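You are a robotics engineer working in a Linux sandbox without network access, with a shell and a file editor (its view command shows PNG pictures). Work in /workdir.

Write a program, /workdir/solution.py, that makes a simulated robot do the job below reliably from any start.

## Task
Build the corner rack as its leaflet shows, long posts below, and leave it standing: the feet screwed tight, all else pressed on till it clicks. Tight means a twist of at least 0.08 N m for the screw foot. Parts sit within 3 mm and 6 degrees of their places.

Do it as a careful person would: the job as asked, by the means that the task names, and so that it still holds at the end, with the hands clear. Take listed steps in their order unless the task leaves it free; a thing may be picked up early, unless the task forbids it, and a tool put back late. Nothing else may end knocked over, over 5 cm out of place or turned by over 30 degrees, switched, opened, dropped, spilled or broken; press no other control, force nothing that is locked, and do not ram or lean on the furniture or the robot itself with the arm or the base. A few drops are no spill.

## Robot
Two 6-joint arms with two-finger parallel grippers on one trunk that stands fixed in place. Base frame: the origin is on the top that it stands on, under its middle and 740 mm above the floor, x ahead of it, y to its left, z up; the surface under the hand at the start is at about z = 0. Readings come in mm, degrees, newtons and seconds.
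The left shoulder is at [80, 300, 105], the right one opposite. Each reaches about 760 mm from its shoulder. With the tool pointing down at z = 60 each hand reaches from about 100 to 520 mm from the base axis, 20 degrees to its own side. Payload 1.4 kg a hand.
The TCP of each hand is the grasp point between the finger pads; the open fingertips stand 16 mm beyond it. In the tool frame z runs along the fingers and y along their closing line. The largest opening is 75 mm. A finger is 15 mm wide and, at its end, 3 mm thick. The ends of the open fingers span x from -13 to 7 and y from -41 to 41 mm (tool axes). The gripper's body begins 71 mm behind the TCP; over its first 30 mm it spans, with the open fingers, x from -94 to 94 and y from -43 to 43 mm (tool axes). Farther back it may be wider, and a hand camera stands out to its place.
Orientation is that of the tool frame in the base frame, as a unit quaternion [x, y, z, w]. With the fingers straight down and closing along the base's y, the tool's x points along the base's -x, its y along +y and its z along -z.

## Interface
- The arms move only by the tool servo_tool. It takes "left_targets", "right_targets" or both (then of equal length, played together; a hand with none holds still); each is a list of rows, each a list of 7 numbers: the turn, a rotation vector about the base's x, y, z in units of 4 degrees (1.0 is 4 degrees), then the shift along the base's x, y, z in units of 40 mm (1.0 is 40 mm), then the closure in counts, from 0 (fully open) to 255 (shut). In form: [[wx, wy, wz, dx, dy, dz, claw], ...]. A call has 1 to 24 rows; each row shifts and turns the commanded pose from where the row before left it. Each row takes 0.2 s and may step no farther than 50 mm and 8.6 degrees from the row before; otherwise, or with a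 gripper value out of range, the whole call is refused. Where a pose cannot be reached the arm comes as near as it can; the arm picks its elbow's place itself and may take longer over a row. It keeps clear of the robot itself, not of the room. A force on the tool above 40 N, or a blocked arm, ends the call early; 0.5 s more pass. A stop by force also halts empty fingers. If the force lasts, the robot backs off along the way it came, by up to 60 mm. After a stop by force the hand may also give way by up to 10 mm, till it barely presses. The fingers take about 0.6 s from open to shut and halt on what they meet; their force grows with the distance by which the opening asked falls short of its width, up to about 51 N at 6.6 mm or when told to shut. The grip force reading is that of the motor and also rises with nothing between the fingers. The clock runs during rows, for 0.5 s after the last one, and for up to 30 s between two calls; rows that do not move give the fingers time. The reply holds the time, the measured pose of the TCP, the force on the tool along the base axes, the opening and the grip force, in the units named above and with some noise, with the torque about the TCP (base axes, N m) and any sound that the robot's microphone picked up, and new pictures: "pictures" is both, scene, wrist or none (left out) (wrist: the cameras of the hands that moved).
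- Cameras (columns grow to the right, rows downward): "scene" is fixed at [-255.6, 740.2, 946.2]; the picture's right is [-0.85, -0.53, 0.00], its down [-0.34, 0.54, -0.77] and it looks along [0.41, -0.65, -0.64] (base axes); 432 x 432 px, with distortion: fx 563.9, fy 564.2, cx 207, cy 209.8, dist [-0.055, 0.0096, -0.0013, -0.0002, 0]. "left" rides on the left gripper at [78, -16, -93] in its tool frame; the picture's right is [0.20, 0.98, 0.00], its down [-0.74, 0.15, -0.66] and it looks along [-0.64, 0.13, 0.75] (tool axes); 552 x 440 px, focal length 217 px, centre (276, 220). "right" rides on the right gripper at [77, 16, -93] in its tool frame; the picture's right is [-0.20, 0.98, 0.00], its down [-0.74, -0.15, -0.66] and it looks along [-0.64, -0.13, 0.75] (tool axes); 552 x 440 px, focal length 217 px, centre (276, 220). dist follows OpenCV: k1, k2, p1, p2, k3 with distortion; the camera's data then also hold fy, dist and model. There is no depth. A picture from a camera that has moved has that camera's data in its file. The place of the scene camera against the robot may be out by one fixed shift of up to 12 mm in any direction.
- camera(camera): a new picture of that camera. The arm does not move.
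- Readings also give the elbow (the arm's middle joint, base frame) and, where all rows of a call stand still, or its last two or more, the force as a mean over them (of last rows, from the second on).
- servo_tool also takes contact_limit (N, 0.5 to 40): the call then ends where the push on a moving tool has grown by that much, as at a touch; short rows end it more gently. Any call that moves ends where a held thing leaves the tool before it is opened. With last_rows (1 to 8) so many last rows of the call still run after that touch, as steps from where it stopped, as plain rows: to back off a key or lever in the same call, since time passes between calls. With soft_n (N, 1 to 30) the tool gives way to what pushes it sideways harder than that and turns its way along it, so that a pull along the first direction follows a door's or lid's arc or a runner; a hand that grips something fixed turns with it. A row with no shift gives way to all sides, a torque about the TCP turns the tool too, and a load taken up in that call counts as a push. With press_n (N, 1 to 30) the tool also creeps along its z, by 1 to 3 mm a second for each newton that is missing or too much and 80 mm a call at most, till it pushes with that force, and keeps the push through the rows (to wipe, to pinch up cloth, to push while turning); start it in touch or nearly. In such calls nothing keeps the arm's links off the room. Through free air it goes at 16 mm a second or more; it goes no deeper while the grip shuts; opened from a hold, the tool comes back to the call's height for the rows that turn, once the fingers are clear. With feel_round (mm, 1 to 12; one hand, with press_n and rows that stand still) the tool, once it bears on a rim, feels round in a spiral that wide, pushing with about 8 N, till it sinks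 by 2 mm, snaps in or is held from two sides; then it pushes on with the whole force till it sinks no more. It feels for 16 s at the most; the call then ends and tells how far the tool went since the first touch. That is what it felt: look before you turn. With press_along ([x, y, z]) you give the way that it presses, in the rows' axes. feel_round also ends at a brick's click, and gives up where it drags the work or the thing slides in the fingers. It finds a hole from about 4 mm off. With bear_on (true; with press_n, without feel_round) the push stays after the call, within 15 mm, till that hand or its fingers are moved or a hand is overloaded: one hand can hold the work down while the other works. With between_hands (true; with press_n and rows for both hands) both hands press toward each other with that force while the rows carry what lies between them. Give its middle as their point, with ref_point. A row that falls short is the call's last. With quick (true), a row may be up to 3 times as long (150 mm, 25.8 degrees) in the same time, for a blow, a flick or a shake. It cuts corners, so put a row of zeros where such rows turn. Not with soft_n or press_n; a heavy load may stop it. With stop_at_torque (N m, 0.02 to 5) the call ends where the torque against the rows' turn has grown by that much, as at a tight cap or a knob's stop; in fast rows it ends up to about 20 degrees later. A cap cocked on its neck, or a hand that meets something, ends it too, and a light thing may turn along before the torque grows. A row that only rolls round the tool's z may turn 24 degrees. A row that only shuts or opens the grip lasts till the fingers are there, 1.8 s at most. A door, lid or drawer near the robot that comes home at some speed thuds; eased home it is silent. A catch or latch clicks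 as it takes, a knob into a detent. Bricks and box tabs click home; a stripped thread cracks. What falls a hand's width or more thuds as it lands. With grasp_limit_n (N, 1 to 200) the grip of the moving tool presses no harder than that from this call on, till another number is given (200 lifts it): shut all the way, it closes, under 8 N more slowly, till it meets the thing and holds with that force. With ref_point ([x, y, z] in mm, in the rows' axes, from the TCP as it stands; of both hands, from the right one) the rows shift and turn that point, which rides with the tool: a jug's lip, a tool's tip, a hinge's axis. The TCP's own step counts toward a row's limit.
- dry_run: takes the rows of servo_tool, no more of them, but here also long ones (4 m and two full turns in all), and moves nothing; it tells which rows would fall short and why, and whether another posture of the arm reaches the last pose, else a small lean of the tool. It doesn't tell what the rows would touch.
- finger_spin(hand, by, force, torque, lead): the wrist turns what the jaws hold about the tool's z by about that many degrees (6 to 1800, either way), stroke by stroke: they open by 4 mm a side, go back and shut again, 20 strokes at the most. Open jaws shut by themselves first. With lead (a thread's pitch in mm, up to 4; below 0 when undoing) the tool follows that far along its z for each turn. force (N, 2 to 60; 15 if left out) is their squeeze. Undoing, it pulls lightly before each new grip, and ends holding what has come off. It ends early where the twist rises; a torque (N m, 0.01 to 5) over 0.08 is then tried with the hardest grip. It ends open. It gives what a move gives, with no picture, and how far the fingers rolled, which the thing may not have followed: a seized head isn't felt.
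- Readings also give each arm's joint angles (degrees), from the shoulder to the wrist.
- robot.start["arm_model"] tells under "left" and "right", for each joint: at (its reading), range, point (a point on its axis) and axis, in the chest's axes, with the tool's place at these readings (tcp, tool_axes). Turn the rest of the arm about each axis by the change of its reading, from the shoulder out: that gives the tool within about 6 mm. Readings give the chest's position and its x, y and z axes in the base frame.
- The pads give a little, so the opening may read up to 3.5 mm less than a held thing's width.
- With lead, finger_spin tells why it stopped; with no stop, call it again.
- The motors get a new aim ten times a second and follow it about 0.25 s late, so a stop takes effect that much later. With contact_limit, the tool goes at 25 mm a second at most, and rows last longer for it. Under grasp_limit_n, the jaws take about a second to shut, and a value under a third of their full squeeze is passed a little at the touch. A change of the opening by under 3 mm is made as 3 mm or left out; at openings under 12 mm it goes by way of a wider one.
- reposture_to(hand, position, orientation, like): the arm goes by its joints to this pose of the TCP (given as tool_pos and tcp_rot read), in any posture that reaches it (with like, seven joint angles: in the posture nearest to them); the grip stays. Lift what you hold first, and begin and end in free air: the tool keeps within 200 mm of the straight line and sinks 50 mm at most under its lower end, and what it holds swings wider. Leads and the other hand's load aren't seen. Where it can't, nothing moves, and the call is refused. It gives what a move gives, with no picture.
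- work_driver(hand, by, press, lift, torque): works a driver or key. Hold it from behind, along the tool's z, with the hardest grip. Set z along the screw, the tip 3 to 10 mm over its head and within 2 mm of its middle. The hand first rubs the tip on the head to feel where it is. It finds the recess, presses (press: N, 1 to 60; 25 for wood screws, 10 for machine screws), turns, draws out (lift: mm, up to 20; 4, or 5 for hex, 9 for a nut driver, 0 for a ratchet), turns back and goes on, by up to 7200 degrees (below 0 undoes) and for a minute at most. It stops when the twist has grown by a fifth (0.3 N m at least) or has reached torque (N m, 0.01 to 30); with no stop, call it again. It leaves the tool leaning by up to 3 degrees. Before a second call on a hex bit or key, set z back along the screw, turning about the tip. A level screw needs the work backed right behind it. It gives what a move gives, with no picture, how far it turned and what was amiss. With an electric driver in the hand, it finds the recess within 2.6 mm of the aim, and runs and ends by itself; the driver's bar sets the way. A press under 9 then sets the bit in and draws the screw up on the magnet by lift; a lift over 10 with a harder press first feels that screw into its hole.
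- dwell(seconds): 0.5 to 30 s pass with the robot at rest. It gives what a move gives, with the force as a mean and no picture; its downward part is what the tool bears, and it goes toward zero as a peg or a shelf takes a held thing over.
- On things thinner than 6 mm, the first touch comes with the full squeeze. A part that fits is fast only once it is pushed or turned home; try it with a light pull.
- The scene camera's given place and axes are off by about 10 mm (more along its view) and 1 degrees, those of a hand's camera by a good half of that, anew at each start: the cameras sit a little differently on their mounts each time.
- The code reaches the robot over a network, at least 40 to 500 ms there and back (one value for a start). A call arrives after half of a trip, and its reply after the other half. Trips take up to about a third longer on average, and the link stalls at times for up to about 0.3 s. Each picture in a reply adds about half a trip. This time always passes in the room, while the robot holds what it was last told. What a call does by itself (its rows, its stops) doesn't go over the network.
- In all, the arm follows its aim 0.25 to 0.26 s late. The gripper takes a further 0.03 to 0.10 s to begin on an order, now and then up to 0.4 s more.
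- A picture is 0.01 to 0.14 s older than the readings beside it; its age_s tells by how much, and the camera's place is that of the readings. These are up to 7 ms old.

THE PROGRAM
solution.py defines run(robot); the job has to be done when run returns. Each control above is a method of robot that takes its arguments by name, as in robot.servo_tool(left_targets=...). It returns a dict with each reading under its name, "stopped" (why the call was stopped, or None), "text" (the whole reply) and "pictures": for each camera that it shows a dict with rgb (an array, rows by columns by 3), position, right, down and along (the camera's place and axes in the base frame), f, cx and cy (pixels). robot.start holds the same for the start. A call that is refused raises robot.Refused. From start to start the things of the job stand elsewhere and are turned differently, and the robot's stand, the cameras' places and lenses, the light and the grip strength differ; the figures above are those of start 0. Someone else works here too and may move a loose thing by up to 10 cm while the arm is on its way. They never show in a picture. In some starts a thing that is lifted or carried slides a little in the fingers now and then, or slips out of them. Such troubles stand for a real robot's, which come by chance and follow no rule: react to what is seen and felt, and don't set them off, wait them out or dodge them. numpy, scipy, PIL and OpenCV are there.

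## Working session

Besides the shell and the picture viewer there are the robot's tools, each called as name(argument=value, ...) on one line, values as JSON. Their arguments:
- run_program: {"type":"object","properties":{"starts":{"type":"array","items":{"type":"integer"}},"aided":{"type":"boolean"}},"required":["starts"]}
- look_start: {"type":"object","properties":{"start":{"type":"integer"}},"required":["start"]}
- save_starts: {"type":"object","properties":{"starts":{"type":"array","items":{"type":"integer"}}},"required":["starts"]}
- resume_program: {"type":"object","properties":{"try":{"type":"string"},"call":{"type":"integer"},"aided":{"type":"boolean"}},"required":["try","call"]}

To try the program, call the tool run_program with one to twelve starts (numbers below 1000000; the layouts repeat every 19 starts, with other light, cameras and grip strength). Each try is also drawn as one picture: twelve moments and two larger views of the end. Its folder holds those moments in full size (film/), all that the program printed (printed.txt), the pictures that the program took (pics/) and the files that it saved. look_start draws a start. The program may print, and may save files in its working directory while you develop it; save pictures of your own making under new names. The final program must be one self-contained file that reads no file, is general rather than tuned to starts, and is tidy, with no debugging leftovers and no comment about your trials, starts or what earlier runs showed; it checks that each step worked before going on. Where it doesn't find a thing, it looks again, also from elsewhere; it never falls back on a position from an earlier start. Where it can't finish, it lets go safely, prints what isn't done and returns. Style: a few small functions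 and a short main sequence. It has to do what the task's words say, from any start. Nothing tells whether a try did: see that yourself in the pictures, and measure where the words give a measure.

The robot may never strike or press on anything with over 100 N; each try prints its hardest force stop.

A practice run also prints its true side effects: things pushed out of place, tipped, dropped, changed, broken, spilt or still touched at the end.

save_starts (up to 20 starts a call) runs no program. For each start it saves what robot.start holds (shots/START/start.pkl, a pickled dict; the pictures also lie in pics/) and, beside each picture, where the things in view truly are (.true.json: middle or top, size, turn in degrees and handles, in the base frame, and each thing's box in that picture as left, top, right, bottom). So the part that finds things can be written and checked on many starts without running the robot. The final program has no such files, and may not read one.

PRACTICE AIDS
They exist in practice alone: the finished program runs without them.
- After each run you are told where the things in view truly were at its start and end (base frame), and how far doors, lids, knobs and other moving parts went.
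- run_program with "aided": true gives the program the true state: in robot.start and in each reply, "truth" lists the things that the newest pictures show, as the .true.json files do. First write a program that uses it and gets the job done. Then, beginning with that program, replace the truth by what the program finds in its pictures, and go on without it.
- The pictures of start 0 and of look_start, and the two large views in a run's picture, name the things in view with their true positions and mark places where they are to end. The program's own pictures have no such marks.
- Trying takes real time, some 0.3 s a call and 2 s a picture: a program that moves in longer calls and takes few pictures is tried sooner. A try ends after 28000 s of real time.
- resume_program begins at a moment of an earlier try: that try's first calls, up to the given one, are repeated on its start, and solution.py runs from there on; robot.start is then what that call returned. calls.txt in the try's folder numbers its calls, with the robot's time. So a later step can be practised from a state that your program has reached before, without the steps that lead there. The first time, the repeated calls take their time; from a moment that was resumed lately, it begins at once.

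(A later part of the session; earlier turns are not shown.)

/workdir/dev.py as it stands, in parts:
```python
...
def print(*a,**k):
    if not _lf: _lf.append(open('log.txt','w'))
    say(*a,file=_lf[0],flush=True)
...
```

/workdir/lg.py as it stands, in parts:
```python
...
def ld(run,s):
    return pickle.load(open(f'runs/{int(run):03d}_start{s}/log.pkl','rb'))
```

```bash
cd /workdir && cat src/c_vision.py; cat dev.py xf.py ed.py off.py t.py
```

```text
# ---------------------------------------------------------------- pictures

FOCAL, CENTRE, SIZE = 217.0, np.array([275.5, 219.5]), np.array([552, 440])


def pixels(points):
    """Pixels of points given in the camera's frame."""
    return FOCAL * points[..., :2] / np.maximum(points[..., 2:], 1.0) + CENTRE


def sample(image, at):
    """An image's values at pixel positions."""
    if image.ndim == 3:
        return np.stack([sample(image[..., c], at) for c in range(image.shape[2])], -1)
    return map_coordinates(image, [at[..., 1], at[..., 0]], order=1, mode="nearest")


class View:
    """What a hand's camera sees at given joint readings."""

    def __init__(self, arm, reading):
        self.arm, self.reading, self.opening = arm, reading, arm.opening
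        self.locate()

    def locate(self):
        self.tool = self.arm.model.true_pose(self.reading)
        self.camera = self.tool @ self.arm.model.mount

    def project(self, points):
        return pixels(place(inv(self.camera), points))

    def on_level(self, at, z):
        """Where the rays through these pixels meet the level z."""
        rays = np.c_[(at - CENTRE) / FOCAL, np.ones(len(at))] @ self.camera[:3, :3].T
        return self.camera[:3, 3] + rays * ((z - self.camera[2, 3]) / np.minimum(rays[:, 2], -1e-3))[:, None]

    def sees(self, points, blockers=(), slack=1.5):
        """Which points are in the picture and hidden neither by the hand nor by a (shape, pose) blocker."""
        local = place(inv(self.camera), points)
        seen = (local[:, 2] > 20) & (np.abs(pixels(local) - CENTRE) < SIZE / 2 - 4).all(1)
        hand = [(FINGERS[s], self.tool @ shift(y=s * self.opening / 2)) for s in (1, -1)] + [(PALM, self.tool)]
        for shape, T in hand + list(blockers):
            seen[seen] = ~shape.hides(spot(inv(T), self.camera[:3, 3]), place(inv(T), points[seen]), slack)
        return seen


class Shot(View):
    """A picture from a hand's camera."""

    def __init__(self, arm, rgb):
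        super().__init__(arm, arm.reading)
        self.rgb, self.tones = rgb, np.log(cv2.GaussianBlur(rgb.astype("f4"), (0, 0), 0.5) + 12)


def sharp_edges(shot, shape, T, blockers):
    """The visible edge points of a shape (in its frame) and their normals in the picture."""
    edges = shape.edges[shot.sees(place(T, shape.edges[:, :3]), [(shape, T), *blockers])]
    along = unit(shot.project(place(T, edges[:, :3] + 0.1 * edges[:, 3:])) - shot.project(place(T, edges[:, :3])))
    return edges[:, :3], along[:, ::-1] * [-1, 1]


def outline(shot, shape, T, blockers):
    """The visible points of a shape's outline (in its frame) and their outward normals in the picture."""
    points, normals, view = [], [], inv(shot.camera) @ T
    for piece in shape.pieces:
        at = np.clip(pixels(place(view, piece)), -600, 1200)
        loop = cv2.convexHull(at.astype("f4"), returnPoints=False).ravel()
        loop = np.r_[loop, loop[0]]
        sides = np.diff(at[loop], axis=0)
        run = np.r_[0, np.cumsum(norm(sides))]
        stops = np.arange(1, run[-1], 2.0)
        points.append(np.stack([np.interp(stops, run, axis) for axis in piece[loop].T], 1))
        normals.append(unit(sides[np.searchsorted(run, stops) - 1])[:, ::-1] * [1, -1])
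    points, normals = np.vstack(points), np.vstack(normals)
    beyond = place(inv(view), 3 * (place(view, points) + np.c_[normals, np.zeros(len(points))]))
    seen = ~shape.hides(inv(view)[:3, 3], beyond) & shot.sees(place(T, points), blockers)
    return points[seen], normals[seen]


def strongest_step(shot, at, normals, span, tint):
    """For each pixel, the place along its normal where the tone changes most (or a tint ends), if there is one."""
    offsets = np.arange(-span - 0.5, span + 0.51, 0.25)
    tones = sample(shot.tones, at[:, None] + offsets[:, None] * normals[:, None])
    change, offsets = tones[:, :-4] - tones[:, 4:], offsets[2:-2]
    change = norm(change) if tint is None else change @ tint
    best, height = change.argmax(1), change.max(1)
    peak = np.clip(change - 0.7 * height[:, None], 0, None) * (np.abs(offsets - offsets[best, None]) < 1.3)
    found = (best > 0) & (best < len(offsets) - 1) & (height > 0.05)
    blur = 0.0 if tint is None else 0.35  # a dark or strongly coloured thing looks this much smaller
    return at + ((peak * offsets).sum(1) / (peak.sum(1) + 1e-9) + blur)[:, None] * normals, found


def edge_equations(shot, members, blockers, span, slip):
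    """Rows of an edge point's miss, its normal and its derivatives by a nudge and a swelling; and the number of points tried."""
    rows, tried, centre = [], 0, spot(members[0][1], members[0][0].middle)
    for k, (shape, T) in enumerate(members):
        points, normals = (sharp_edges if shape.tint is None else outline)(shot, shape, T, [*blockers, *members[:k], *members[k + 1:]])
        points, tried = place(T, points), tried + len(points)
        at = shot.project(points)
        target, found = strongest_step(shot, at + slip, normals, span, shape.tint)
        slopes = np.stack([((shot.project(points + 0.01 * e) - at) * normals).sum(1) / 0.01 for e in np.eye(3)], 1)
        turns, swells = np.radians(np.cross(points - centre, slopes)), np.full(len(at), shape.tint is not None)
        rows.append(np.c_[((target - at) * normals).sum(1), normals, turns, slopes, swells][found])
    return np.vstack(rows), tried


class Fit:
    """A shape's pose, refined on its edges. `doubt`: degrees and mm by which the guess may be out, along `axes`.

    Each of several pictures may slip a little against the others, as the arm's place is not known exactly,
    and an outline may look a little too wide or too narrow. `attached` are shapes that move with it, with their offsets.
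    """

    def __init__(self, shape, guess, shots, doubt, blockers=(), spans=(4, 3, 2, 2, 1.5, 1.5), axes=np.eye(4), attached=()):
        axes, count = np.kron(np.eye(2), axes[:3, :3]), len(shots)
        prior = block_diag(axes / np.square(doubt) @ axes.T, 8, np.eye(2 * count) * (4 if count > 1 else 1e9))
        self.pose, step = guess, np.zeros(7 + 2 * count)
        for span in spans:
            members = [(shape, self.pose), *[(other, self.pose @ offset) for other, offset in attached]]
            rows, tried = zip(*[edge_equations(shot, members, blockers, span, slip) for shot, slip in zip(shots, step[7:].reshape(-1, 2))])
            slopes = np.c_[np.vstack(rows)[:, 3:], block_diag(*[r[:, 1:3] for r in rows])]
            misses, drift = np.vstack(rows)[:, 0], np.r_[gap(self.pose, guess, shape.middle), np.zeros(1 + 2 * count)]
            step[:6] = 0
            for _ in range(4):
                weighted = slopes.T / (1 + ((misses - slopes @ step) / (span / 4)) ** 2)
                step = np.linalg.solve(weighted @ slopes + prior, weighted @ misses - prior @ drift)
            self.pose = nudge(self.pose, step[:6], shape.middle)
        known = (weighted @ slopes)[:7, :7]
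        self.certainty = known[:6, :6] - np.outer(known[6, :6], known[6, :6]) / (known[6, 6] + prior[6, 6])
        self.hits = int((np.abs(misses - slopes @ step) < 0.8).sum())
        self.quality = self.hits / max(sum(tried), 1)

    @property
    def weights(self):
        """The matrix that turns a step away from this fit into misses of unit spread."""
        return inv(np.linalg.cholesky(inv(self.certainty + 1e-4 * np.eye(6)) + np.diag([0.15] * 3 + [0.4] * 3) ** 2))


# ---------------------------------------------------------------- finding trays

def round_spots(shot):
    """Centres of the small spots that are darker than their surroundings in some colour."""
    darker = (np.log(cv2.medianBlur(shot.rgb, 25).astype("f4") + 12) - shot.tones).max(2) > 0.22
    _, _, stats, centres = cv2.connectedComponentsWithStats(darker.astype("u1"), connectivity=4)
    w, h, area = stats[:, 2:].T
    return centres[(area > 5) & (area < 300) & (area > 0.5 * w * h) & (np.maximum(w, h) < 2.8 * np.minimum(w, h))]


def drain_matches(points):
    """Ways to lay a tray's drain holes on points of a level, best first, as (point, hole) index arrays."""
    holes, seen = DRAINS[:, 0] + 1j * DRAINS[:, 1], points[:, 0] + 1j * points[:, 1]
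    a, b = np.nonzero(np.abs(np.abs(holes[:, None] - holes) - 20) < 4)
    i, j = np.nonzero(np.triu(np.abs(np.abs(seen[:, None] - seen) - 21) < 7))
    if len(i) < 8:
        return []
    picks = np.linspace(0, len(i) - 1, min(len(i), 60)).astype(int)
    i, j = i[picks, None], j[picks, None]
    factor = (seen[j] - seen[i]) / (holes[b] - holes[a])
    laid = (seen[i][..., None] + factor[..., None] * (holes - holes[a, None])).reshape(-1, len(holes))
    distance, nearest = cKDTree(points[:, :2]).query(np.stack([laid.real, laid.imag], -1))
    close = distance < 3.5
    return [(nearest[k][close[k]], np.flatnonzero(close[k]))
            for k in np.argsort(-np.exp(-(distance / 3) ** 2).sum(1))[:150] if close[k].sum() >= 8]


def pose_from_drains(shot, spots, pairs, z):
    """The pose of a tray, seen from the side whose floor lies at z in its frame, and the spots that it explains."""
    holes, (used, matched) = DRAINS * [1, 1 if z else -1, 1] + z * UP, pairs
    lens = np.array([[FOCAL, 0, CENTRE[0]], [0, FOCAL, CENTRE[1]], [0, 0, 1]])
    for limit in (4, 2.5, 1.5):
        if len(used) < 8:
            return None, used
        _, w, p = cv2.solvePnP(holes[matched], spots[used], lens, None, flags=cv2.SOLVEPNP_SQPNP)
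        T = pose(Rotation.from_rotvec(w.ravel()).as_matrix(), p.ravel())
        distance, nearest = cKDTree(spots).query(pixels(place(T, holes)))
        used, matched = nearest[distance < limit], np.flatnonzero(distance < limit)
    return shot.camera @ T, used


def tray_name(shot, T):
    """A tray's name by the colour of its floor."""
    floor = place(T, np.vstack([arc(r, 1, np.linspace(-30, 30, 15)) for r in (46, 66, 86, 105)]))
    floor = floor[shot.sees(floor)]
    if len(floor) < 10:
        return None
    red, green, blue = np.median(sample(shot.tones, shot.project(floor)), axis=0) - shot.arm.table_tone
    return "pink" if red - 2 * green + blue > 0.22 else "grey" if green < 0.2 else "white"


def trays_in(shot, level=15):
    """The trays that a picture shows well, as a dict of name and fit."""
    spots, found = round_spots(shot), {}
    for _ in range(3):
        if len(spots) < 12:
            break
        options = [(*pose_from_drains(shot, spots, pairs, FLOOR_TOP), pairs)
                   for pairs in drain_matches(shot.on_level(spots, level))[:25]]
        if not options:
            break
        upright, used, pairs = max(options, key=lambda option: len(option[1]))
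        if len(used) < 13:
            break
        name, inverted = tray_name(shot, upright), upright @ shift(z=FLOOR_TOP) @ turn(0, 180)
        shape = TOP_TRAY if name == "white" else TRAY
        fit = max((Fit(shape, T, [shot], [3] * 3 + [5] * 3) for T in (upright, inverted)), key=lambda f: f.hits)
        if name and fit.quality > 0.55 and name not in found:
            found[name] = fit
        spots = np.delete(spots, used, axis=0)
    return found


# ======== DEV
import pickle as _pk, time as _t, traceback as _tb
np.set_printoptions(precision=1,suppress=True,linewidth=200)
say=print; _lf=[]
def print(*a,**k):
    if not _lf: _lf.append(open('log.txt','w'))
    say(*a,file=_lf[0],flush=True)
class Rec:
    def __init__(s,robot):
        s._r=robot; s.start=robot.start; s.Refused=robot.Refused; s.log=[dict(robot.start,call='start',kw={})]
    def __getattr__(s,n):
        def f(**kw):
            r=getattr(s._r,n)(**kw); s.log.append(dict(r,call=n,kw=kw))
            odd={k[:70]:str(v)[:70] for k,v in r.items() if not k.startswith(('left_','right_','chest','truth','pictures','text','right joints','left joints','time','stopped in','stops so','taken')) and v is not None}
            if odd: print('   #',len(s.log)-1,odd)
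            return r
        return f
    def save(s): _pk.dump(s.log,open('log.pkl','wb'))
_rb=[]
def truth_err(part,T):
    ts=[t for r in (_rb[0].log[-6:] if _rb else []) for t in r.get('truth') or [] if all(w in t['name'] for w in part.name.split())]
    if not ts: return None
    c=spot(T,(5.5,0,25) if part.shape is RAIL else part.shape.middle); t=min(ts,key=lambda t:norm(c-t['centre']))
    return ','.join('%.0f'%v for v in c-t['centre'])
def run(robot):
    robot=Rec(robot); _rb.append(robot); t0=_t.time()
    try: experiment(robot)
    except Exception as e: print(_tb.format_exc()); say('EXC',repr(e),[f.name for f in _tb.extract_tb(e.__traceback__)][2:])
    say('calls',len(robot.log),'real %.0f'%(_t.time()-t0)); robot.save()
_first_stock=first_stock
def first_stock(link):
    for st in globals().get('STOCKS',[]):
        if max(np.abs(a.reading-d['home']).max() for a,d in zip(link.arms,st['arms']))<0.08:
            sc=restore(link,st)
            for a in link.arms: a.aim=a.reading; a.follow([polar(a,*RAISED),polar(a,*PARKED)])
            return sc
    return _first_stock(link)
class X:
    def __init__(s,robot):
        s.robot=robot
        if 'STATE' in globals():
            st=dict(robot.start) if 'left_tool_pos' in robot.start else robot.dwell(seconds=0.5); p=dict(right=[1,0,0],down=[0,1,0],along=[0,0,1],position=[0,0,0]); robot.start=dict(st,pictures=dict(left=p,right=p))
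            s.link=Link(robot); s.L,s.R=s.link.arms; s.scene=restore(s.link,STATE)
        else: s.link=Link(robot); s.L,s.R=s.link.arms; s.scene=first_stock(s.link)
    def now(s,*ns):
        r=s.robot.camera(camera='scene'); return [t for t in r.get('truth',[]) if any(n in t['name'] for n in ns)]
    def show(s,tag,a,*ns,zmin=-1):
        print(len(s.robot.log)-1,tag,a.pose[:3,3],'w',a.opening,'F',a.read('ft_force'),a.read('ft_torque'),' '.join('%d,%d,%d/%d/%d'%(*t['centre'],t['yaw'],t['tilt']) for t in s.now(*ns) if t['centre'][2]>zmin) if ns else '')
    def mark(s,tag):
        sc=s.scene; idx=lambda c: None if c is None else c.name if isinstance(c,Arm) else sc.parts.index(c)
        names={id(v):k for k,v in globals().items() if isinstance(v,Shape)}
        st=dict(arms=[dict(home=a.model.home,mount=a.model.given_mount,errors=a.model.errors,aim=a.aim,claw=a.claw,tone=a.table_tone) for a in s.link.arms],
                parts=[(p.name,names[id(p.shape)],idx(p.carrier),p.offset,p.fitted,p.fast) for p in sc.parts],fixtures=[f[0].pieces[0] for f in sc.fixtures])
        _pk.dump(st,open(f'state_{tag}.pkl','wb')); print('MARK',tag,'call',len(s.robot.log)-1); say(tag,len(s.robot.log)-1,end='; ')
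def restore(link,st):
    for a,d in zip(link.arms,st['arms']):
        a.model=Calibration(a.base,d['home'],d['mount'],d['errors']); a.aim,a.claw,a.table_tone=d['aim'],d['claw'],d['tone']
    sc=Scene(link.arms); sc.fixtures=[solid(c) for c in st['fixtures'] if c[:,2].min()>-50]
    for n,sh,c,T,f,*g in st['parts']: sc.parts.append(Part(n,globals()[sh],T)); sc.parts[-1].seat=T if f else None; sc.parts[-1].fast=g[0] if g else f
    for p,(n,sh,c,T,f,*g) in zip(sc.parts,st['parts']): p.carrier=None if c is None else [a for a in link.arms if a.name==c][0] if isinstance(c,str) else sc.parts[c]
    return sc
def experiment(robot):
    x=X(robot); sc=x.scene; steps=leaflet(sc); n=sum(p.fast for p in sc.parts); n+=n>3 or lean(sc.the('grey tray').pose)<90
    if 'STATE' not in globals(): x.mark('stock')
    for k,step in list(enumerate(steps))[n:globals().get('UPTO',99)]:
        print('STEP',k,step[0],'call',len(robot.log)-1,'t',x.link.state['time']); persist(sc,*step[1:]); x.mark(k)
    say('DONE')
def sub(f,a,b,n=1):
    f=f if '.' in f else [__import__('glob').glob('src/%s*.py'%f)][0][0]
    s=open(f).read(); assert a in s,(f,a); open(f,'w').write(s.replace(a,b,n))
def redef(f,name,text):
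    """replace top-level def/class name by text"""
    import re,glob
    f=glob.glob('src/%s*.py'%f)[0]; s=open(f).read()
    m=re.search(r'^(@.*\n)*(def|class) %s\b'%name,s,re.M); assert m,name
    e=re.search(r'\n\n\n(?=\S)',s[m.end():]); end=m.end()+e.start()+1 if e else len(s)
    new=s[:m.start()]+text.strip('\n')+'\n'+s[end:] if text.strip() else s[:m.start()].rstrip('\n')+'\n'+s[end:]
    open(f,'w').write(new)
def remeth(f,name,text):
    import re,glob
    f=glob.glob('src/%s*.py'%f)[0]; s=open(f).read()
    m=re.search(r'^(    @.*\n)*    def %s\b'%name,s,re.M); assert m,name
    e=re.search(r'\n\n(?=    [@d]|\n)',s[m.end():]); end=m.end()+e.start()+1 if e else len(s)
    open(f,'w').write(s[:m.start()]+text.strip('\n')+'\n'+s[end:])
"""offline helpers: rebuild arms/shots from a logged run"""
import os,pickle,time,numpy as np,cv2
from lib import *
from lg import *
np.set_printoptions(precision=1,suppress=True,linewidth=200)
class FR:
    def __init__(s,L): s.start=L[0]
def shots_of(L,upto=None,link=None,arms=None):
    if link is None:
        link=Link(FR(L)); arms=link.arms
    out=[]
    for k,r in enumerate(L[:upto]):
        if 'left_tool_pos' in r: link.state=r
        if k:
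            for a in arms:
                p=(r.get('pictures') or {}).get(a.name)
                if p is not None:
                    s=Shot(a,p['rgb']); s.k=k; s.truth=r.get('truth'); out.append(s)
    return link,arms,out
def truth_of(L,upto=None):
    T={}
    for r in L[:upto]:
        for t in r.get('truth') or []:
            T.setdefault((t['name'],tuple(t['centre'])),t)
    return list(T.values())
def setup(run,start,n=29):
    L=ld(run,start); link,arms,shots=shots_of(L)
    S=[[s for s in shots if s.arm is a][:len(SURVEY[a.name])] if run>9 else [s for s in shots if s.arm is a] for a in arms]
    for a,ss in zip(arms,S): a.table_tone=table_tone(ss)
    f=f'cache/{run}_{start}.pkl'
    if not os.path.exists(f):
        sightings=[Sighting(n,s,f) for ss in S for s in ss for n,f in trays_in(s).items()]
        trays=calibrate(arms,sightings,[fingertip_pixels(ss) for ss in S])
        pickle.dump(([a.model.errors for a in arms],trays),open(f,'wb'))
    errs,trays=pickle.load(open(f,'rb'))
    for a,e in zip(arms,errs): a.model=a.model.with_errors(e)
    for s in shots: s.locate()
    return L,arms,S,shots,trays
def draw(shot,items,sc=2,crop=None,flip=True):
    im=cv2.resize(shot.rgb,None,fx=sc,fy=sc,interpolation=cv2.INTER_CUBIC)
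    for pts,col in items:
        for p in (np.asarray(pts).reshape(-1,2)+.5)*sc-.5:
            if 0<=p[0]<im.shape[1]-1 and 0<=p[1]<im.shape[0]-1: im[int(round(p[1])),int(round(p[0]))]=col
    if crop is not None:
        c,h=crop; im=np.pad(im,((h*sc,h*sc),(h*sc,h*sc),(0,0))); x,y=(np.clip(c,0,[551,439])*sc).astype(int); im=im[y:y+2*h*sc,x:x+2*h*sc]
    return im[::-1,::-1] if flip else im
SETS=(0,2,4,6,8,11,12,14,16,17)
def true_block(tr):
    f=np.array([t['centre'] for t in tr if 'foot' in t['name']]); yaw=[t['yaw'] for t in tr if 'foot' in t['name']][0]+90
    return shift(*f.mean(0)[:2])@turn(2,yaw)@shift(105)
def offline_scene(st,run=9):
    L,arms,S,shots,trays=setup(run,st); sc=Scene(arms); sc.fixtures=find_fixtures(S[0]+S[1],trays); link=arms[0].link
    link.state=dict(link.state)
    for a in arms: put(a,polar(a,*PARKED))
    return sc,arms,trays,S,L
def put(a,q):
    T=links(a.base,q)[-1]; a.link.state[a.name+'_tool_pos']=T[:3,3]; a.link.state[a.name+'_tcp_rot']=Rotation.from_matrix(T[:3,:3]).as_quat(); a.aim=q
def from_state(run,start,tag):
    import lib
    L=ld(run,start); link=Link(FR(L)); link.state=dict(link.state)
    st=pickle.load(open(f'runs/{run:03d}_start{start}/state_{tag}.pkl','rb'))
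    src=open('dev.py').read(); ns=dict(vars(lib)); exec(src[src.index('def restore'):],ns)
    sc=ns['restore'](link,st)
    for a in link.arms: put(a,a.aim)
    return sc,link.arms,L
def stock(start):
    import lib
    link=Link(FR([pickle.load(open(f'shots/{start}/start.pkl','rb'))])); link.state=dict(link.state)
    st=pickle.load(open(f'cache/stock_{start}.pkl','rb'))
    src=open('dev.py').read(); ns=dict(vars(lib)); exec(src[src.index('def restore'):],ns)
    sc=ns['restore'](link,st)
    for a in link.arms: put(a,polar(a,*PARKED))
    return sc,*link.arms
def stocked(): return sorted(int(f[6:-4]) for f in os.listdir('cache') if f.startswith('stock_'))
def replay(run,start,tag,ks):
    """scene as at a mark, and shots of given calls"""
    sc,arms,L=from_state(run,start,tag); link=arms[0].link; out=[]
    for k in ks:
        link.state=next(L[j] for j in range(k,0,-1) if 'left_tool_pos' in L[j]); n=L[k]['kw']['camera']
        s=Shot([a for a in arms if a.name==n][0],L[k]['pictures'][n]['rgb']); s.truth=L[k].get('truth'); s.k=k; s.state=link.state; out.append(s)
    return sc,out,L
def overlay(s,shape,T,col=(0,255,0)):
    p,n=(sharp_edges if shape.tint is None else outline)(s,shape,T,[]); return s.project(place(T,p)),col
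from off import *
import sys,lib
def fetch(sc,arm,part,grip): pass
def set_down(sc,arm,part,goal): part.carrier,part.offset=None,goal
def push_out(sc,part):
    old=lib.travel,lib.measure
    class Done(Exception): pass
    arm=sc.arms[1]; mv=[]
    def stop(w):
        fr=sys._getframe(1).f_locals; mv.append(fr['stroke']-7*unit(fr['stroke'])); raise Done
    for a in sc.arms: a.open_to=stop
    try: _po(sc,part)
    except Done: part.pose=shift(*mv[0])@part.pose
_po=lib.push_out
lib.fetch=fetch; lib.set_down=set_down; lib.park=lambda *a:None; lib.push_out=push_out; lib.take_stock=lambda *a:None
for st in map(int,sys.argv[1:]):
    sc,L,R=stock(st); tray=sc.the('grey tray'); print('== START',st,'rail',sc.the('guard rail').middle); t0=time.time()
    try:
        for socket,foot in zip(SOCKETS,sc.named('foot')): foot.fit(tray,shift(*socket,12)@turn(0,180),True)
        tray.pose=handy_spots(tray,SOCKETS[0])[sc.room_for(tray,handy_spots(tray,SOCKETS[0]))>20][0]
        site=choose_site(sc); t1=time.time()
        clear_site(sc,site); plan_handover(sc,tray,site); tray.pose=site
        for name,tn,seat in STEPS:
            arm,part=take_for(sc,name,sc.the(tn).pose@seat); part.fit(sc.the(tn),seat)
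        print('   OK %.0f %.0f s'%(t1-t0,time.time()-t1),flush=True)
    except Trouble as e: print('   FAIL',e,flush=True)
```

```bash
cd /workdir && sed -n '/^def solid/,$p' src/d_find.py; cat v.py w.sh st.py build.sh; ls cache | head -50; head -c 300 stocks.py
```

```text
def solid(corners):
    return Shape([corners], 500), np.eye(4)


TABLE = solid(box((-300, 900), (-900, 900), (-100, 0)))


def find_fixtures(shots, trays):
    """The wall on the right, the leaflet, the ground of the kit beyond the trays and the robot's stand."""
    xs, ys = np.arange(80, 640, 2.0), np.arange(-660, 120, 2.0)
    pale = top_view(shots, xs, ys, 0) @ BRASS < -0.1
    table_edge = ys[(pale[xs < 200].mean(0) > 0.5) & (ys < -430)].max(initial=-660)
    foot = xs[(pale[:, np.abs(ys + 140) < 100].mean(1) > 0.7) & (xs > 520)].min(initial=620) - 3
    sheet = ys[(pale[np.abs(xs - foot - 12) < 6].mean(0) < 0.5) & (ys < -140)].max(initial=-660) - 4
    kit = max(place(T, TRAY.skin)[:, 1].max() for T in trays.values()) + 25
    return [solid(box((-300, 900), (-900, table_edge - 2), (0, 900))),
            solid(np.vstack([box((foot, 760), (sheet, 700), [0]), box((foot + 165, 760), (sheet, 700), [330])])),
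            solid(box((130, 700), (kit, 700), (0, 60))), solid(barrel((55, 0), (55, 700))),
            *[solid(box((-40, 100), (y - 105, y + 105), (0, 20))) for y in (-300, 300)],
            *[solid(barrel((55, 0), (55, 150), centre=(60, y))) for y in (-300, 300)]]
# usage: v.py run start [fromstep [tostep]] [-a]  compact log view; hides good measures unless -a
import sys,re
a=[x for x in sys.argv[1:] if x[0]!='-']; al='-a' in sys.argv
lo=int(a[2]) if len(a)>2 else -1; hi=int(a[3]) if len(a)>3 else 99; step=-1; fn=[]
for l in open(f'runs/{int(a[0]):03d}_start{a[1]}/log.txt'):
    l=l.rstrip()
    if l.startswith('STEP'): step=int(l.split()[1])
    if not lo<=step<=hi or l.startswith(('MARK','Traceback','<run_path>')): continue
    m=re.match(r'  File .* in (\S+)',l)
    if m: fn.append(m[1]); continue
    if fn and l.startswith('    ') and not l.startswith(('      down','      push')): continue
    if fn: print('   TB',' '.join(fn)); fn=[]
    m=re.match(r'   measure .* q([\d.]+) h\d+ \[(.*)\] err (.*)',l)
    if m and not al:
        e=max(abs(float(v)) for v in m[3].split(',')) if m[3]!='None' else 0
        if float(m[1])>0.6 and e<=2 and max(abs(float(v)) for v in m[2].split())<4: continue
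    if not al and (re.match(r'\s+\d{4} 0\.',l) or 'snap' in l): continue
    print(re.sub(r'np\.float64|[\']','',re.sub(r' +',' ',l)).replace('[ ','[')[:210])
if fn: print('   TB',' '.join(fn))
#!/bin/sh
# w.sh run start from to : only troubles and odd measures
python3 v.py $1 $2 $3 $4 | grep -v "^ *together\|^ \[\|stroke\|gripped\|^== \| push 1\| push 2\| press \|handover\| site\|seek: lost \[\]" | grep -v "down \(-7\|-4\|-1\)\.0" | awk '/^STEP/{s=$0;next} {if(s){print s; s=""} print}' | python3 -c "
import sys,re
last=None
for l in sys.stdin:
    m=re.match(r' measure .* q([\d.]+) h\d+ \[(.*)\] err (.*)',l)
    if m and float(m[1])>0.45 and max(abs(float(v)) for v in m[2].split()[3:])<5 and (m[3]=='None' or max(abs(float(v)) for v in m[3].split(','))<=4): continue
    if l!=last: print(l.rstrip()[:150])
    last=l"
# usage: st.py runs/NNN_startS tag  -> state.py (embedded state for resume_program)
import sys,base64
open('state.py','w').write("import base64\nSTATE=_pk.loads(base64.b64decode(%r))\n"%base64.b64encode(open(f'{sys.argv[1]}/state_{sys.argv[2]}.pkl','rb').read()))
#!/bin/sh
# usage: build.sh [extra dev files...]  -> solution.py ; always also writes lib.py (for offline tests)
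cd /workdir && (cat src/*.py; echo "truth_err=lambda *a:None") > lib.py && cat src/*.py "$@" > solution.py
19_1.pkl
9_0.pkl
9_11.pkl
9_12.pkl
9_14.pkl
9_16.pkl
9_17.pkl
9_2.pkl
9_4.pkl
9_6.pkl
9_8.pkl
fr_31_0.pkl
fr_31_10.pkl
fr_31_12.pkl
fr_31_7.pkl
known0.pkl
known11.pkl
known12.pkl
known14.pkl
known16.pkl
known17.pkl
known2.pkl
known4.pkl
known6.pkl
known8.pkl
stock_0.pkl
stock_1.pkl
stock_10.pkl
stock_11.pkl
stock_12.pkl
stock_13.pkl
stock_14.pkl
stock_15.pkl
stock_16.pkl
stock_17.pkl
stock_18.pkl
stock_2.pkl
stock_3.pkl
stock_4.pkl
stock_5.pkl
stock_6.pkl
stock_7.pkl
stock_8.pkl
stock_9.pkl
import base64
STOCKS=_pk.loads(base64.b64decode(b'gASVVAABAAAAAABdlCh9lCiMBGFybXOUXZQofZQojARob21llIwWbnVtcHkuX2NvcmUubXVsdGlhcnJheZSMDF9yZWNvbnN0cnVjdJSTlIwFbnVtcHmUjAduZGFycmF5lJOUSwCFlEMBYpSHlFKUKEsBSwaFlGgJjAVkdHlwZZSTlIwCZjiUiYiHlFKUKEsDjAE8lE5OTkr/////Sv////9LAHSUYolDMNXBk6ty0ti/4bIlxYlDOUAZt4
```

```bash
cd /workdir && cat src/i_feet.py src/j_flip.py
```

```text
# ---------------------------------------------------------------- screwing the feet in

FOOT_GRIP, FOOT_PUSH, HOLD_DOWN = 13, 3.0, 10.0  # newtons; the light grip slips on a tight foot before its thread can strip
FREE_TURNS, MOST_TURNS, TIGHT = 2000, 3400, 0.14  # degrees; N m on top of the twist of a running foot
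HOLD_POINTS = np.array([[30, 0, 0], [55, 0, 0], [55, 30, 0], [55, -30, 0], [78, 0, 0], [78, 28, 0], [78, -28, 0], [78, 55, 0], [78, -55, 0]])
TOOL_OVER_TRAY, ROLLS = 23.0, np.arange(-105, 106, 15)


def socket_tool(arm, tray, socket, height, roll):
    """The tool upright over a socket of the tray that lies upside down."""
    point = spot(tray, [*socket, -height])
    return tool_at(point, heading(point - arm.base), 0, roll)


def plan_screwing(scene, arm, tray, T, socket):
    """Cost, rolls of a stroke and the other hand's pose for screwing a foot into the tray if it lay at T."""
    obstacles = scene.things(tray, arm) + scene.riding(tray, T) + scene.fixtures + [TABLE]
    tools = socket_tool(arm, T, socket, TOOL_OVER_TRAY, ROLLS)
    free = np.isfinite(station_costs(arm, tools, 42, obstacles))
    points = HOLD_POINTS[norm(HOLD_POINTS[:, :2] - socket) > 60]
    holds = touches(arm.other, place(T, points), [20, 30, 40, 48])
    costs = station_costs(arm.other, shift(z=6) @ holds, SHUT, obstacles)
    costs += np.abs(arm.other.strain(holds, HOLD_DOWN * UP, TIP)).max(-1) / 10
    holds, costs = holds[np.isfinite(costs)], costs[np.isfinite(costs)]
    best = np.inf, None, None
    if free.any() and len(holds):
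        holder, apart = arm.other.body(arm.other.model.reading_for(holds), SHUT), np.zeros((len(ROLLS), len(holds)))
        for k in np.flatnonzero(free):
            readings = arm.model.reading_for(np.array([tools[k], shift(z=BACK) @ tools[k]]))
            apart[k] = clearances(holder, [pair for q in readings for pair in arm.body(q, 42)]).min(0)
        for first, last in itertools.combinations(range(len(ROLLS)), 2):
            least = apart[first:last + 1].min(0)
            total = np.where(least > 10, costs + 25 / (np.abs(least) + 1) + 30 / (last - first), np.inf)
            if last - first > 3 and total.min() < best[0]:
                best = total.min(), ROLLS[first:last + 1], holds[total.argmin()]
    return best


def hover_over(scene, arm, tray, tool):
    """Brings the nearly shut fingertips over a pose on a tray. Returns that pose as the tray is seen from there."""
    tool = inv(tray.pose) @ tool
    arm.open_to(SHUT)
    travel(scene, arm, arm.model.reading_for(shift(z=RISE) @ tray.pose @ tool))
    measure(scene, tray, [arm.look()], FLAT)
    return tray.pose @ tool


def twist(arm, tools):
    """Turns the gripped foot through these poses, bearing on it. Returns the twist that the wrist feels then."""
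    arm.follow(arm.leaning(tools, -FOOT_PUSH * UP), quick=True)
    return arm.read("ft_torque")[2]


def regrip(scene, arm, tray, socket, rolls, height, look):
    """Opens the fingers, turns them back through the rolls and shuts them lightly."""
    arm.claw = claw_for(42)
    arm.follow([arm.aim, arm.aim, *arm.model.reading_for(socket_tool(arm, tray.pose, socket, height, rolls))], 6, quick=True)
    if look:
        measure(scene, tray, [arm.look()], FLAT)
    arm.claw = 255
    arm.follow([arm.model.reading_for(socket_tool(arm, tray.pose, socket, height, rolls[-1]))], rest=5, grasp_limit_n=FOOT_GRIP)


def screw_tight(scene, arm, foot, rolls):
    """Turns the gripped foot in, stroke by stroke; near the thread's end in short steps, till the twist rises twice running."""
    tray, socket, running, was_tight = foot.carrier, foot.seat[:2, 3], [0.05], False
    height, droop = arm.pose[2, 3] - tray.pose[2, 3], 0.0
    for stroke in itertools.count(1):
        tools = socket_tool(arm, tray.pose, socket, height, rolls)
        k, tight = np.clip((FREE_TURNS - foot.turned) // 15, 0, len(rolls) - 1), False
        if k:
            running.append(twist(arm, tools[1:k + 1]))
        while k + 1 < len(rolls) and not tight:
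            k += 1
            tight = twist(arm, tools[k:k + 1]) > np.median(running) + TIGHT
        foot.turned += 15 * k
        print("      stroke", foot.turned, k, arm.read("ft_torque")[2], round(droop, 1), arm.pose[:3, 3] - tools[0, :3, 3]) if arm.read("ft_torque")[2] > 0.14 else 0  # DEV
        foot.offset = foot.seat @ shift(z=PEG * max(1 - foot.turned / FREE_TURNS, 0))
        if tight and was_tight and k < 5:
            return
        if foot.turned > MOST_TURNS:
            foot.seat, foot.turned = None, 0
            raise Trouble("a foot does not come tight")
        height, was_tight = TOOL_OVER_TRAY + droop, tight
        regrip(scene, arm, tray, socket, rolls[k::-1], height, tight or stroke % 3 == 0)
        droop = np.clip(droop + 0.4 * (TOOL_OVER_TRAY + tray.pose[2, 3] - arm.pose[2, 3]), -4, 8)


def foot_grips(scene):
    """Ways to hold the tray by a foot that is screwed in."""
    tools = tool_at((0, 0, 22), 0, np.array([-12, 0, 10, 20])) @ shift(z=-10)
    tools = [foot.offset @ spin @ tool for foot in scene.named("foot") if foot.fast for spin in SPINS[::2] for tool in tools]
    return Grips.of(tools, 0, grips_for(FOOT).width[0])


def handy_spots(tray, socket):
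    """Poses of the upturned tray with a socket near the right arm and the rest toward the left one, handiest first."""
    x, y, toward = grid(np.arange(220, 421, 25), np.arange(-290, -89, 25), np.arange(45, 136, 15))
    spots = shift(x, y, TRAY_HEIGHT) @ turn(2, toward + heading(SOCKETS.mean(0) - socket)) @ turn(0, 180) @ shift(*-socket)
    return spots[np.argsort(np.hypot(x - 290, y + 210) + np.abs(toward - 90))]


def take_foot(scene, arm, tray, seat):
    upright = grips_for(FOOT).only(lean(grips_for(FOOT).tool) > 179)
    feet = [foot for foot in scene.loose("foot") if foot.carrier is tray] or scene.loose("foot")
    errand = min((Errand(scene, arm, foot, tray.pose @ seat, upright) for foot in feet), key=lambda e: e.cost)
    if errand.grip is None:
        raise Trouble("no foot can be taken from above")
    fetch(scene, arm, errand.part, errand.grip)
    return errand.part


def start_foot(scene, tray, seat, rolls, hold):
    """Fetches a foot and sets it on a socket of the tray, which the left hand holds down."""
    holder, arm = scene.arms
    foot = scene.held(arm) or take_foot(scene, arm, tray, seat)
    hold_down(scene, holder, tray, hold)
    hover = socket_tool(arm, tray.pose, seat[:2, 3], foot.offset[2, 3] + RISE - PEG, rolls[0])
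    travel(scene, arm, arm.model.reading_for(hover))
    measure_together(scene, arm, foot, tray, [arm.look(), holder.look()])
    seat = seat @ turn(2, heading((inv(tray.pose @ seat) @ hover @ foot.offset)[:3, 0]))
    touch_down(arm, tray.pose @ seat @ inv(foot.offset), foot.offset[:3, 3])
    foot.fit(tray, seat)
    foot.offset = seat @ shift(z=PEG)
    return foot


def hold_down(scene, arm, tray, tool):
    tool = hover_over(scene, arm, tray, tool)
    arm.settle(shift(z=3) @ tool, 1.5)
    arm.follow([arm.leaning(tool, -HOLD_DOWN * UP, TIP)], 8)


def screw_foot(scene, socket):
    """Screws a foot into a socket of the upturned grey tray."""
    tray, (holder, arm), seat = scene.the("grey tray"), scene.arms, shift(*socket, PEG) @ turn(0, 180)
    foot, (cost, rolls, hold) = scene.seated(tray, seat), plan_screwing(scene, arm, tray, tray.pose, socket)
    if cost > 9 and any(part.fast for part in scene.parts):
        relocate(scene, tray, handy_spots(tray, socket), lambda T: plan_screwing(scene, arm, tray, T, socket)[0], foot_grips(scene))
        cost, rolls, hold = plan_screwing(scene, arm, tray, tray.pose, socket)
    if hold is None:
        raise Trouble("the hands cannot get at a socket of the grey tray")
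    if foot is None:
        foot = start_foot(scene, tray, seat, rolls, hold)
    elif not foot.fast:
        hold_down(scene, holder, tray, hold)
        tool = socket_tool(arm, tray.pose, socket, TOOL_OVER_TRAY + 4, rolls[0])
        grasp(scene, arm, tray, foot.grip._replace(tool=inv(tray.pose) @ tool))
        arm.grip(FOOT_GRIP)
    screw_tight(scene, arm, foot, rolls)
    foot.fit(tray, foot.seat, fast=True)


# ---------------------------------------------------------------- turning the grey tray over

FOOT_HEIGHT = 16.0


def plan_handover(scene, tray, site):
    """A pose in the air, on edge, at which the right hand can give the tray by a foot and the left take it by its wall."""
    (left, right), count = scene.arms, 150
    obstacles = scene.things(tray) + scene.fixtures + [TABLE]
    gives, takes = best_ways(right, foot_grips(scene), tray.pose, obstacles, 60), best_ways(left, grips_for(TRAY), site, obstacles)
    x, y, z, toward, tilt, spin = RANDOM.uniform([230, -70, 150, 55, 60, 0], [380, 70, 240, 125, 110, 360], (count, 6)).T
    poses = shift(x, y, z) @ turn(2, toward) @ turn(1, tilt) @ turn(2, spin) @ shift(*-TRAY.middle)
    poses = poses[scene.room_for(tray, poses) > FAR - 1]
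    levers = (spot(poses, TRAY.middle)[:, None] - (poses[:, None] @ gives.tool)[..., :3, 3])
    unscrewing = np.abs((np.cross(levers, UP) * poses[:, None, :3, 2]).sum(-1))
    giving = grip_costs(right, gives, poses, obstacles) + gives.style + unscrewing / 15 + (levers[..., 2] > 0) * 9
    taking = grip_costs(left, takes, poses, obstacles) + takes.style
    costs = giving[:, :, None] + taking[:, None, :]
    for index in np.argsort(costs, axis=None)[:min(400, np.isfinite(costs).sum())]:
        k, give, take = np.unravel_index(index, costs.shape)
        giver = right.body(right.model.reading_for(poses[k] @ gives.tool[give]), gives.opening[give])
        taker = left.body(left.model.reading_for(poses[k] @ takes.tool[take] @ shift(z=[0, -BACK])), takes.opening[take])
        if clearances(taker, giver).min() > FAR - 1:
            print("   handover", costs.min(), costs[k, give, take], spot(poses[k], TRAY.middle), poses[k][:3, 2], unscrewing[k, give])  # DEV
            return poses[k], gives.only(give), takes.only(take)
    raise Trouble("the hands find no way to turn the grey tray over")


def turn_over(scene, tray, site):
    """Passes the grey tray from hand to hand and stands it on its feet."""
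    left, right = scene.arms
    in_air, give, take = plan_handover(scene, tray, site)
    fetch(scene, right, tray, give)
    travel(scene, right, right.model.reading_for(in_air @ give.tool))
    check_hold(scene, right, tray)
    right.settle(in_air @ inv(tray.offset), 3)
    grasp(scene, left, tray, take)
    tray.origin, tray.carrier, tray.offset = site, left, inv(take.tool)
    release(right, give.opening)
    park(scene, right)
    set_down(scene, left, tray, site)
```

```bash
cd /workdir && grep -H "trying again" runs/032_start*/log.txt | sed 's/runs.032_start//; s/.log.txt//' | cut -c1-150 | sort | uniq -c | sort -k2,2n | head -70
```

```text
      1 0:stopped in row 4 (right hand): the arm was blocked (forearm on something outside); the commanded pose is now the measured one; trying again
      6 0:right hand out of reach, approached as far as the arm can; trying again
      1 1:the guard rail is not where it was; trying again
      3 1:the finial is not where it was; trying again
      4 1:right hand out of reach, approached as far as the arm can; trying again
      7 2:the finial cannot be put in its place as it is held; trying again
      1 3:the finial is not where it was; trying again
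      6 3:the finial cannot be put in its place as it is held; trying again
      1 24:the finial is not where it was; trying again
      6 24:the finial cannot be put in its place as it is held; trying again
      1 25:stopped in row 24 (right hand): the arm was blocked (forearm on something outside); the commanded pose is now the measured one; trying again
      1 25:stopped in row 7 (right hand): the arm was blocked (forearm on something outside); the commanded pose is now the measured one; trying again
      1 25:stopped in row 8 (right hand): the arm was blocked (forearm on something outside); the commanded pose is now the measured one; trying again
      1 25:the long post is not where it was; trying again
      2 25:right hand out of reach, approached as far as the arm can; trying again
      3 25:the fingers cannot get round the long post; trying again
      7 25:the finial cannot be put in its place as it is held; trying again
      2 28:the finial cannot be put in its place as it is held; trying again
      5 28:the finial did not click; trying again
      7 28:the fingers cannot get round the finial; trying again
      2 32:the short post is not where it was; trying again
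      7 32:the finial cannot be put in its place as it is held; trying again
```

```bash
cd /workdir && cat lg.py; cat src/e_calib.py | head -60; du -sh runs; df -h . | tail -1
```

```text
import pickle,sys,numpy as np
from PIL import Image, ImageDraw
def load(run):
    import glob
    return pickle.load(open(glob.glob(f'runs/{int(run):03d}_*/log.pkl')[0],'rb'))
def montage(ims,out,cols=3,sc=1,labels=None):
    ims=[Image.fromarray(np.ascontiguousarray(i)) for i in ims]
    ims=[i.resize((int(i.width*sc),int(i.height*sc)),Image.LANCZOS) for i in ims]
    w=max(i.width for i in ims);h=max(i.height for i in ims)
    W=Image.new('RGB',(w*cols,h*((len(ims)+cols-1)//cols)))
    for k,i in enumerate(ims):
        if labels: ImageDraw.Draw(i).text((3,3),str(labels[k]),fill=(255,255,0))
        W.paste(i,(w*(k%cols),h*(k//cols)))
    W.save(out)
def ld(run,s):
    return pickle.load(open(f'runs/{int(run):03d}_start{s}/log.pkl','rb'))


# ---------------------------------------------------------------- calibration

SAG = np.array([0.0, 0.04, 0.0, 0.4, 0.9, 0.0])  # degrees by which each joint gives way to a N m
BASE_PITCH = -0.9
# Likely size of the joint offsets, of the camera's turn and shift on its mount, and of the base's turn and shift.
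CALIBRATION_DOUBT = np.r_[0.4, 0.3, 0.5, 2.5, 1.5, 2.0, [0.5] * 3, [6.0] * 3, 0.2, 0.3, 0.05, [0.7] * 3]


def sag(q):
    """Degrees by which the joints yield to the arm's own weight."""
    *frames, tool = links((0, 0, 0), q)
    at = [T[..., :3, 3] for T in frames]
    weights = [((at[0] + at[1]) / 2, 13), ((at[1] + at[2]) / 2, 10), (at[3], 5), (spot(tool, (-44, 0, -120)), 10)]
    torques = np.zeros(np.shape(q))
    for j, (T, axis) in enumerate(zip(frames, (1, 1, 1, 0))):
        moment = sum(newtons * (centre - at[j]) / 1000 for centre, newtons in weights[j:])
        torques[..., j + 1] = (np.cross(moment, -UP) * T[..., :3, axis]).sum(-1)
    return torques * SAG


class Calibration:
    """Tells where a hand and its camera truly are from the joint readings, which hold at the home pose."""

    def __init__(self, base, home, given_mount, errors=np.zeros(18)):
        self.base, self.home, self.given_mount, self.errors = base, home, given_mount, errors
        self.offsets, self.mount = errors[:6], nudge(given_mount, errors[6:12])
        self.frame = nudge(np.eye(4), errors[12:] + [0, BASE_PITCH, 0, 0, 0, 0], base)
        drift = links(base, home)[-1][:3, 3] - self.true_pose(home)[:3, 3]
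        self.frame = shift(*(drift + errors[15:])) @ self.frame

    def with_errors(self, errors):
        return Calibration(self.base, self.home, self.given_mount, errors)

    def true_links(self, reading):
        return [self.frame @ T for T in links(self.base, reading + self.offsets + sag(reading))]

    def true_pose(self, reading):
        return self.true_links(reading)[-1]

    def reading_for(self, T):
        q = joints_for(self.base, inv(self.frame) @ T) - self.offsets
        return q - sag(q)

    def room(self, reading):
        """Degrees left to the nearest joint limit, by the readings and in truth."""
        return np.minimum(joint_room(reading), joint_room(reading + self.offsets) + 1)


def table_tone(shots):
    """The table's colour as one camera shows it."""
    table = np.stack(grid(np.arange(100, 540, 10), np.arange(-420, 250, 10), [0]), 1)
    return np.median(np.vstack([sample(s.tones, s.project(table[s.sees(table)])) for s in shots]), axis=0)


def fingertip_pixels(shots):
    """The ends of the open fingers: the top corners of what stays dark while the hand moves."""
    steady = np.percentile([s.tones[..., 0] for s in shots], 75, axis=0) - shots[0].arm.table_tone[0]
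    dark = cv2.resize(steady.astype("f4"), None, fx=4, fy=4) < -0.7
4.2G	runs
/dev/vda        252G  5.7G   76G   7% /
```

```bash
cd /workdir && python3 - <<'E'
from off import *
for st in (0,1,25):
    L=ld(32,st)
    for k,r in enumerate(L):
        ks=[x for x in r if 'out of reach' in x]
        if ks or r.get('stopped'):
            print(st,k,np.array(r['right_joint angles']),np.array(r['right_tool_pos']),(str(r.get('stopped'))[:90] if r.get('stopped') else ''),[(x[:20],str(r[x])[:200]) for x in ks])
E
```

```text
0 704 [ 74.6 -32.7   0.  152.3  58.9 105.6 -95.7] [ 178.6 -197.3   36.5]  [('right hand out of re', "row 1 (row 1: the arm would meet the robot's body; short by 3.0 mm and 1.0 degrees)")]
0 730 [ 74.6 -32.1   0.  152.1  58.3 106.5 -95. ] [ 181.  -196.5   37. ]  [('right hand out of re', "row 2 (row 2: the arm would meet the robot's body; short by 3.0 mm and 0.0 degrees)")]
0 750 [ 75.2 -32.    0.  151.9  58.5 106.1 -94.2] [ 178.9 -195.4   37.1]  [('right hand out of re', "row 6 (row 6: the arm would meet the robot's body; short by 4.0 mm and 0.0 degrees)")]
0 767 [  62.9  -31.     0.   151.6   56.    98.3 -106.5] [ 187.5 -194.7   27.1]  [('right hand out of re', "row 2 (row 2: the arm would meet the robot's body; short by 3.0 mm and 0.0 degrees)")]
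0 779 [ 56.4 -44.7   0.  117.8  73.5 107.7 -61.1] [ 218.5 -219.3  225.5] stopped in row 4 (right hand): the arm was blocked (forearm on something outside); the com []
0 808 [  61.1  -30.8    0.   151.7   55.4   97.4 -108.6] [ 189.6 -194.6   25.4]  [('right hand out of re', "row 6 (row 6: the arm would meet the robot's body; short by 3.0 mm and 0.0 degrees)")]
0 829 [  62.1  -31.2    0.   151.9   56.    97.8 -107.9] [ 187.4 -195.7   25.5]  [('right hand out of re', "row 5 (row 5: the arm would meet the robot's body; short by 3.0 mm and 0.0 degrees)")]
1 954 [56.1 -8.   0.  85.6 75.1 88.4 -8.2] [218.4 -67.6 244. ]  [('right hand out of re', 'row 3 (row 3: joint 4 at its end (1 is at the shoulder); short by 3.0 mm and 1.0 degrees)')]
1 957 [56.1 -6.5  0.  88.2 78.6 89.2 -8.3] [210.5 -82.8 221.5]  [('right hand out of re', 'row 1 (row 1: joint 4 at its end (1 is at the shoulder); short by 4.0 mm and 0.0 degrees)')]
1 960 [56.2 -6.6  0.  88.  78.9 89.3 -8.3] [209.9 -84.1 222.2]  [('right hand out of re', 'row 1 (row 1: joint 4 at its end (1 is at the shoulder); short by 9.0 mm and 0.0 degrees)')]
1 961 [55.7 -6.9  0.  87.8 79.1 88.7 -8.5] [210.  -85.3 224.2]  [('right hand out of re', 'row 1 (row 1: joint 4 at its end (1 is at the shoulder); short by 17.0 mm and 4.0 degrees)')]
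1 962 [ 53.9  -7.8   0.   87.7  83.   88.6 -14.6] [ 209.9 -106.4  226.3]  [('right hand out of re', 'row 2 (row 2: joint 4 at its end (1 is at the shoulder); short by 12.0 mm and 3.0 degrees)')]
1 964 [ 53.8  -8.    0.   87.7  84.2  88.7 -14.7] [ 207.6 -111.   226.8]  [('right hand out of re', 'row 1 (row 1: joint 4 at its end (1 is at the shoulder); short by 8.0 mm and 0.0 degrees)')]
1 991 [-26.9 -14.9   0.  128.6  78.7  60.2 -16.7] [ 191.4 -286.3  106.6]  [('right hand out of re', "row 8 (row 8: the arm would meet the robot's body; short by 9.0 mm and 3.0 degrees)")]
25 1126 [  39.5  -33.7    0.   143.6   73.7   84.1 -110.6] [ 171.2 -239.2   53.1]  [('right hand out of re', "row 2 (row 2: the arm would meet the robot's body; short by 4.0 mm and 1.0 degrees)")]
25 1153 [  39.7  -33.7    0.   143.    74.3   84.2 -110.9] [ 171.6 -238.7   56.2] stopped in row 24 (right hand): the arm was blocked (forearm on something outside); the co []
25 1182 [  40.4  -33.5    0.   143.2   74.2   83.4 -113.2] [ 169.8 -234.6   54.9]  [('right hand out of re', "row 2 (row 2: the arm would meet the robot's body; short by 3.0 mm and 0.0 degrees)")]
25 1205 [ 26.1 -41.3   0.  122.7  75.   67.5 -18.9] [ 158.4 -195.7  169.2] stopped in row 7 (right hand): the arm was blocked (forearm on something outside); the com []
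25 1223 [ 37.7 -33.1   0.  116.3  81.8  89.8  67. ] [ 159.7 -171.3  178.4] stopped in row 8 (right hand): the arm was blocked (forearm on something outside); the com []
```

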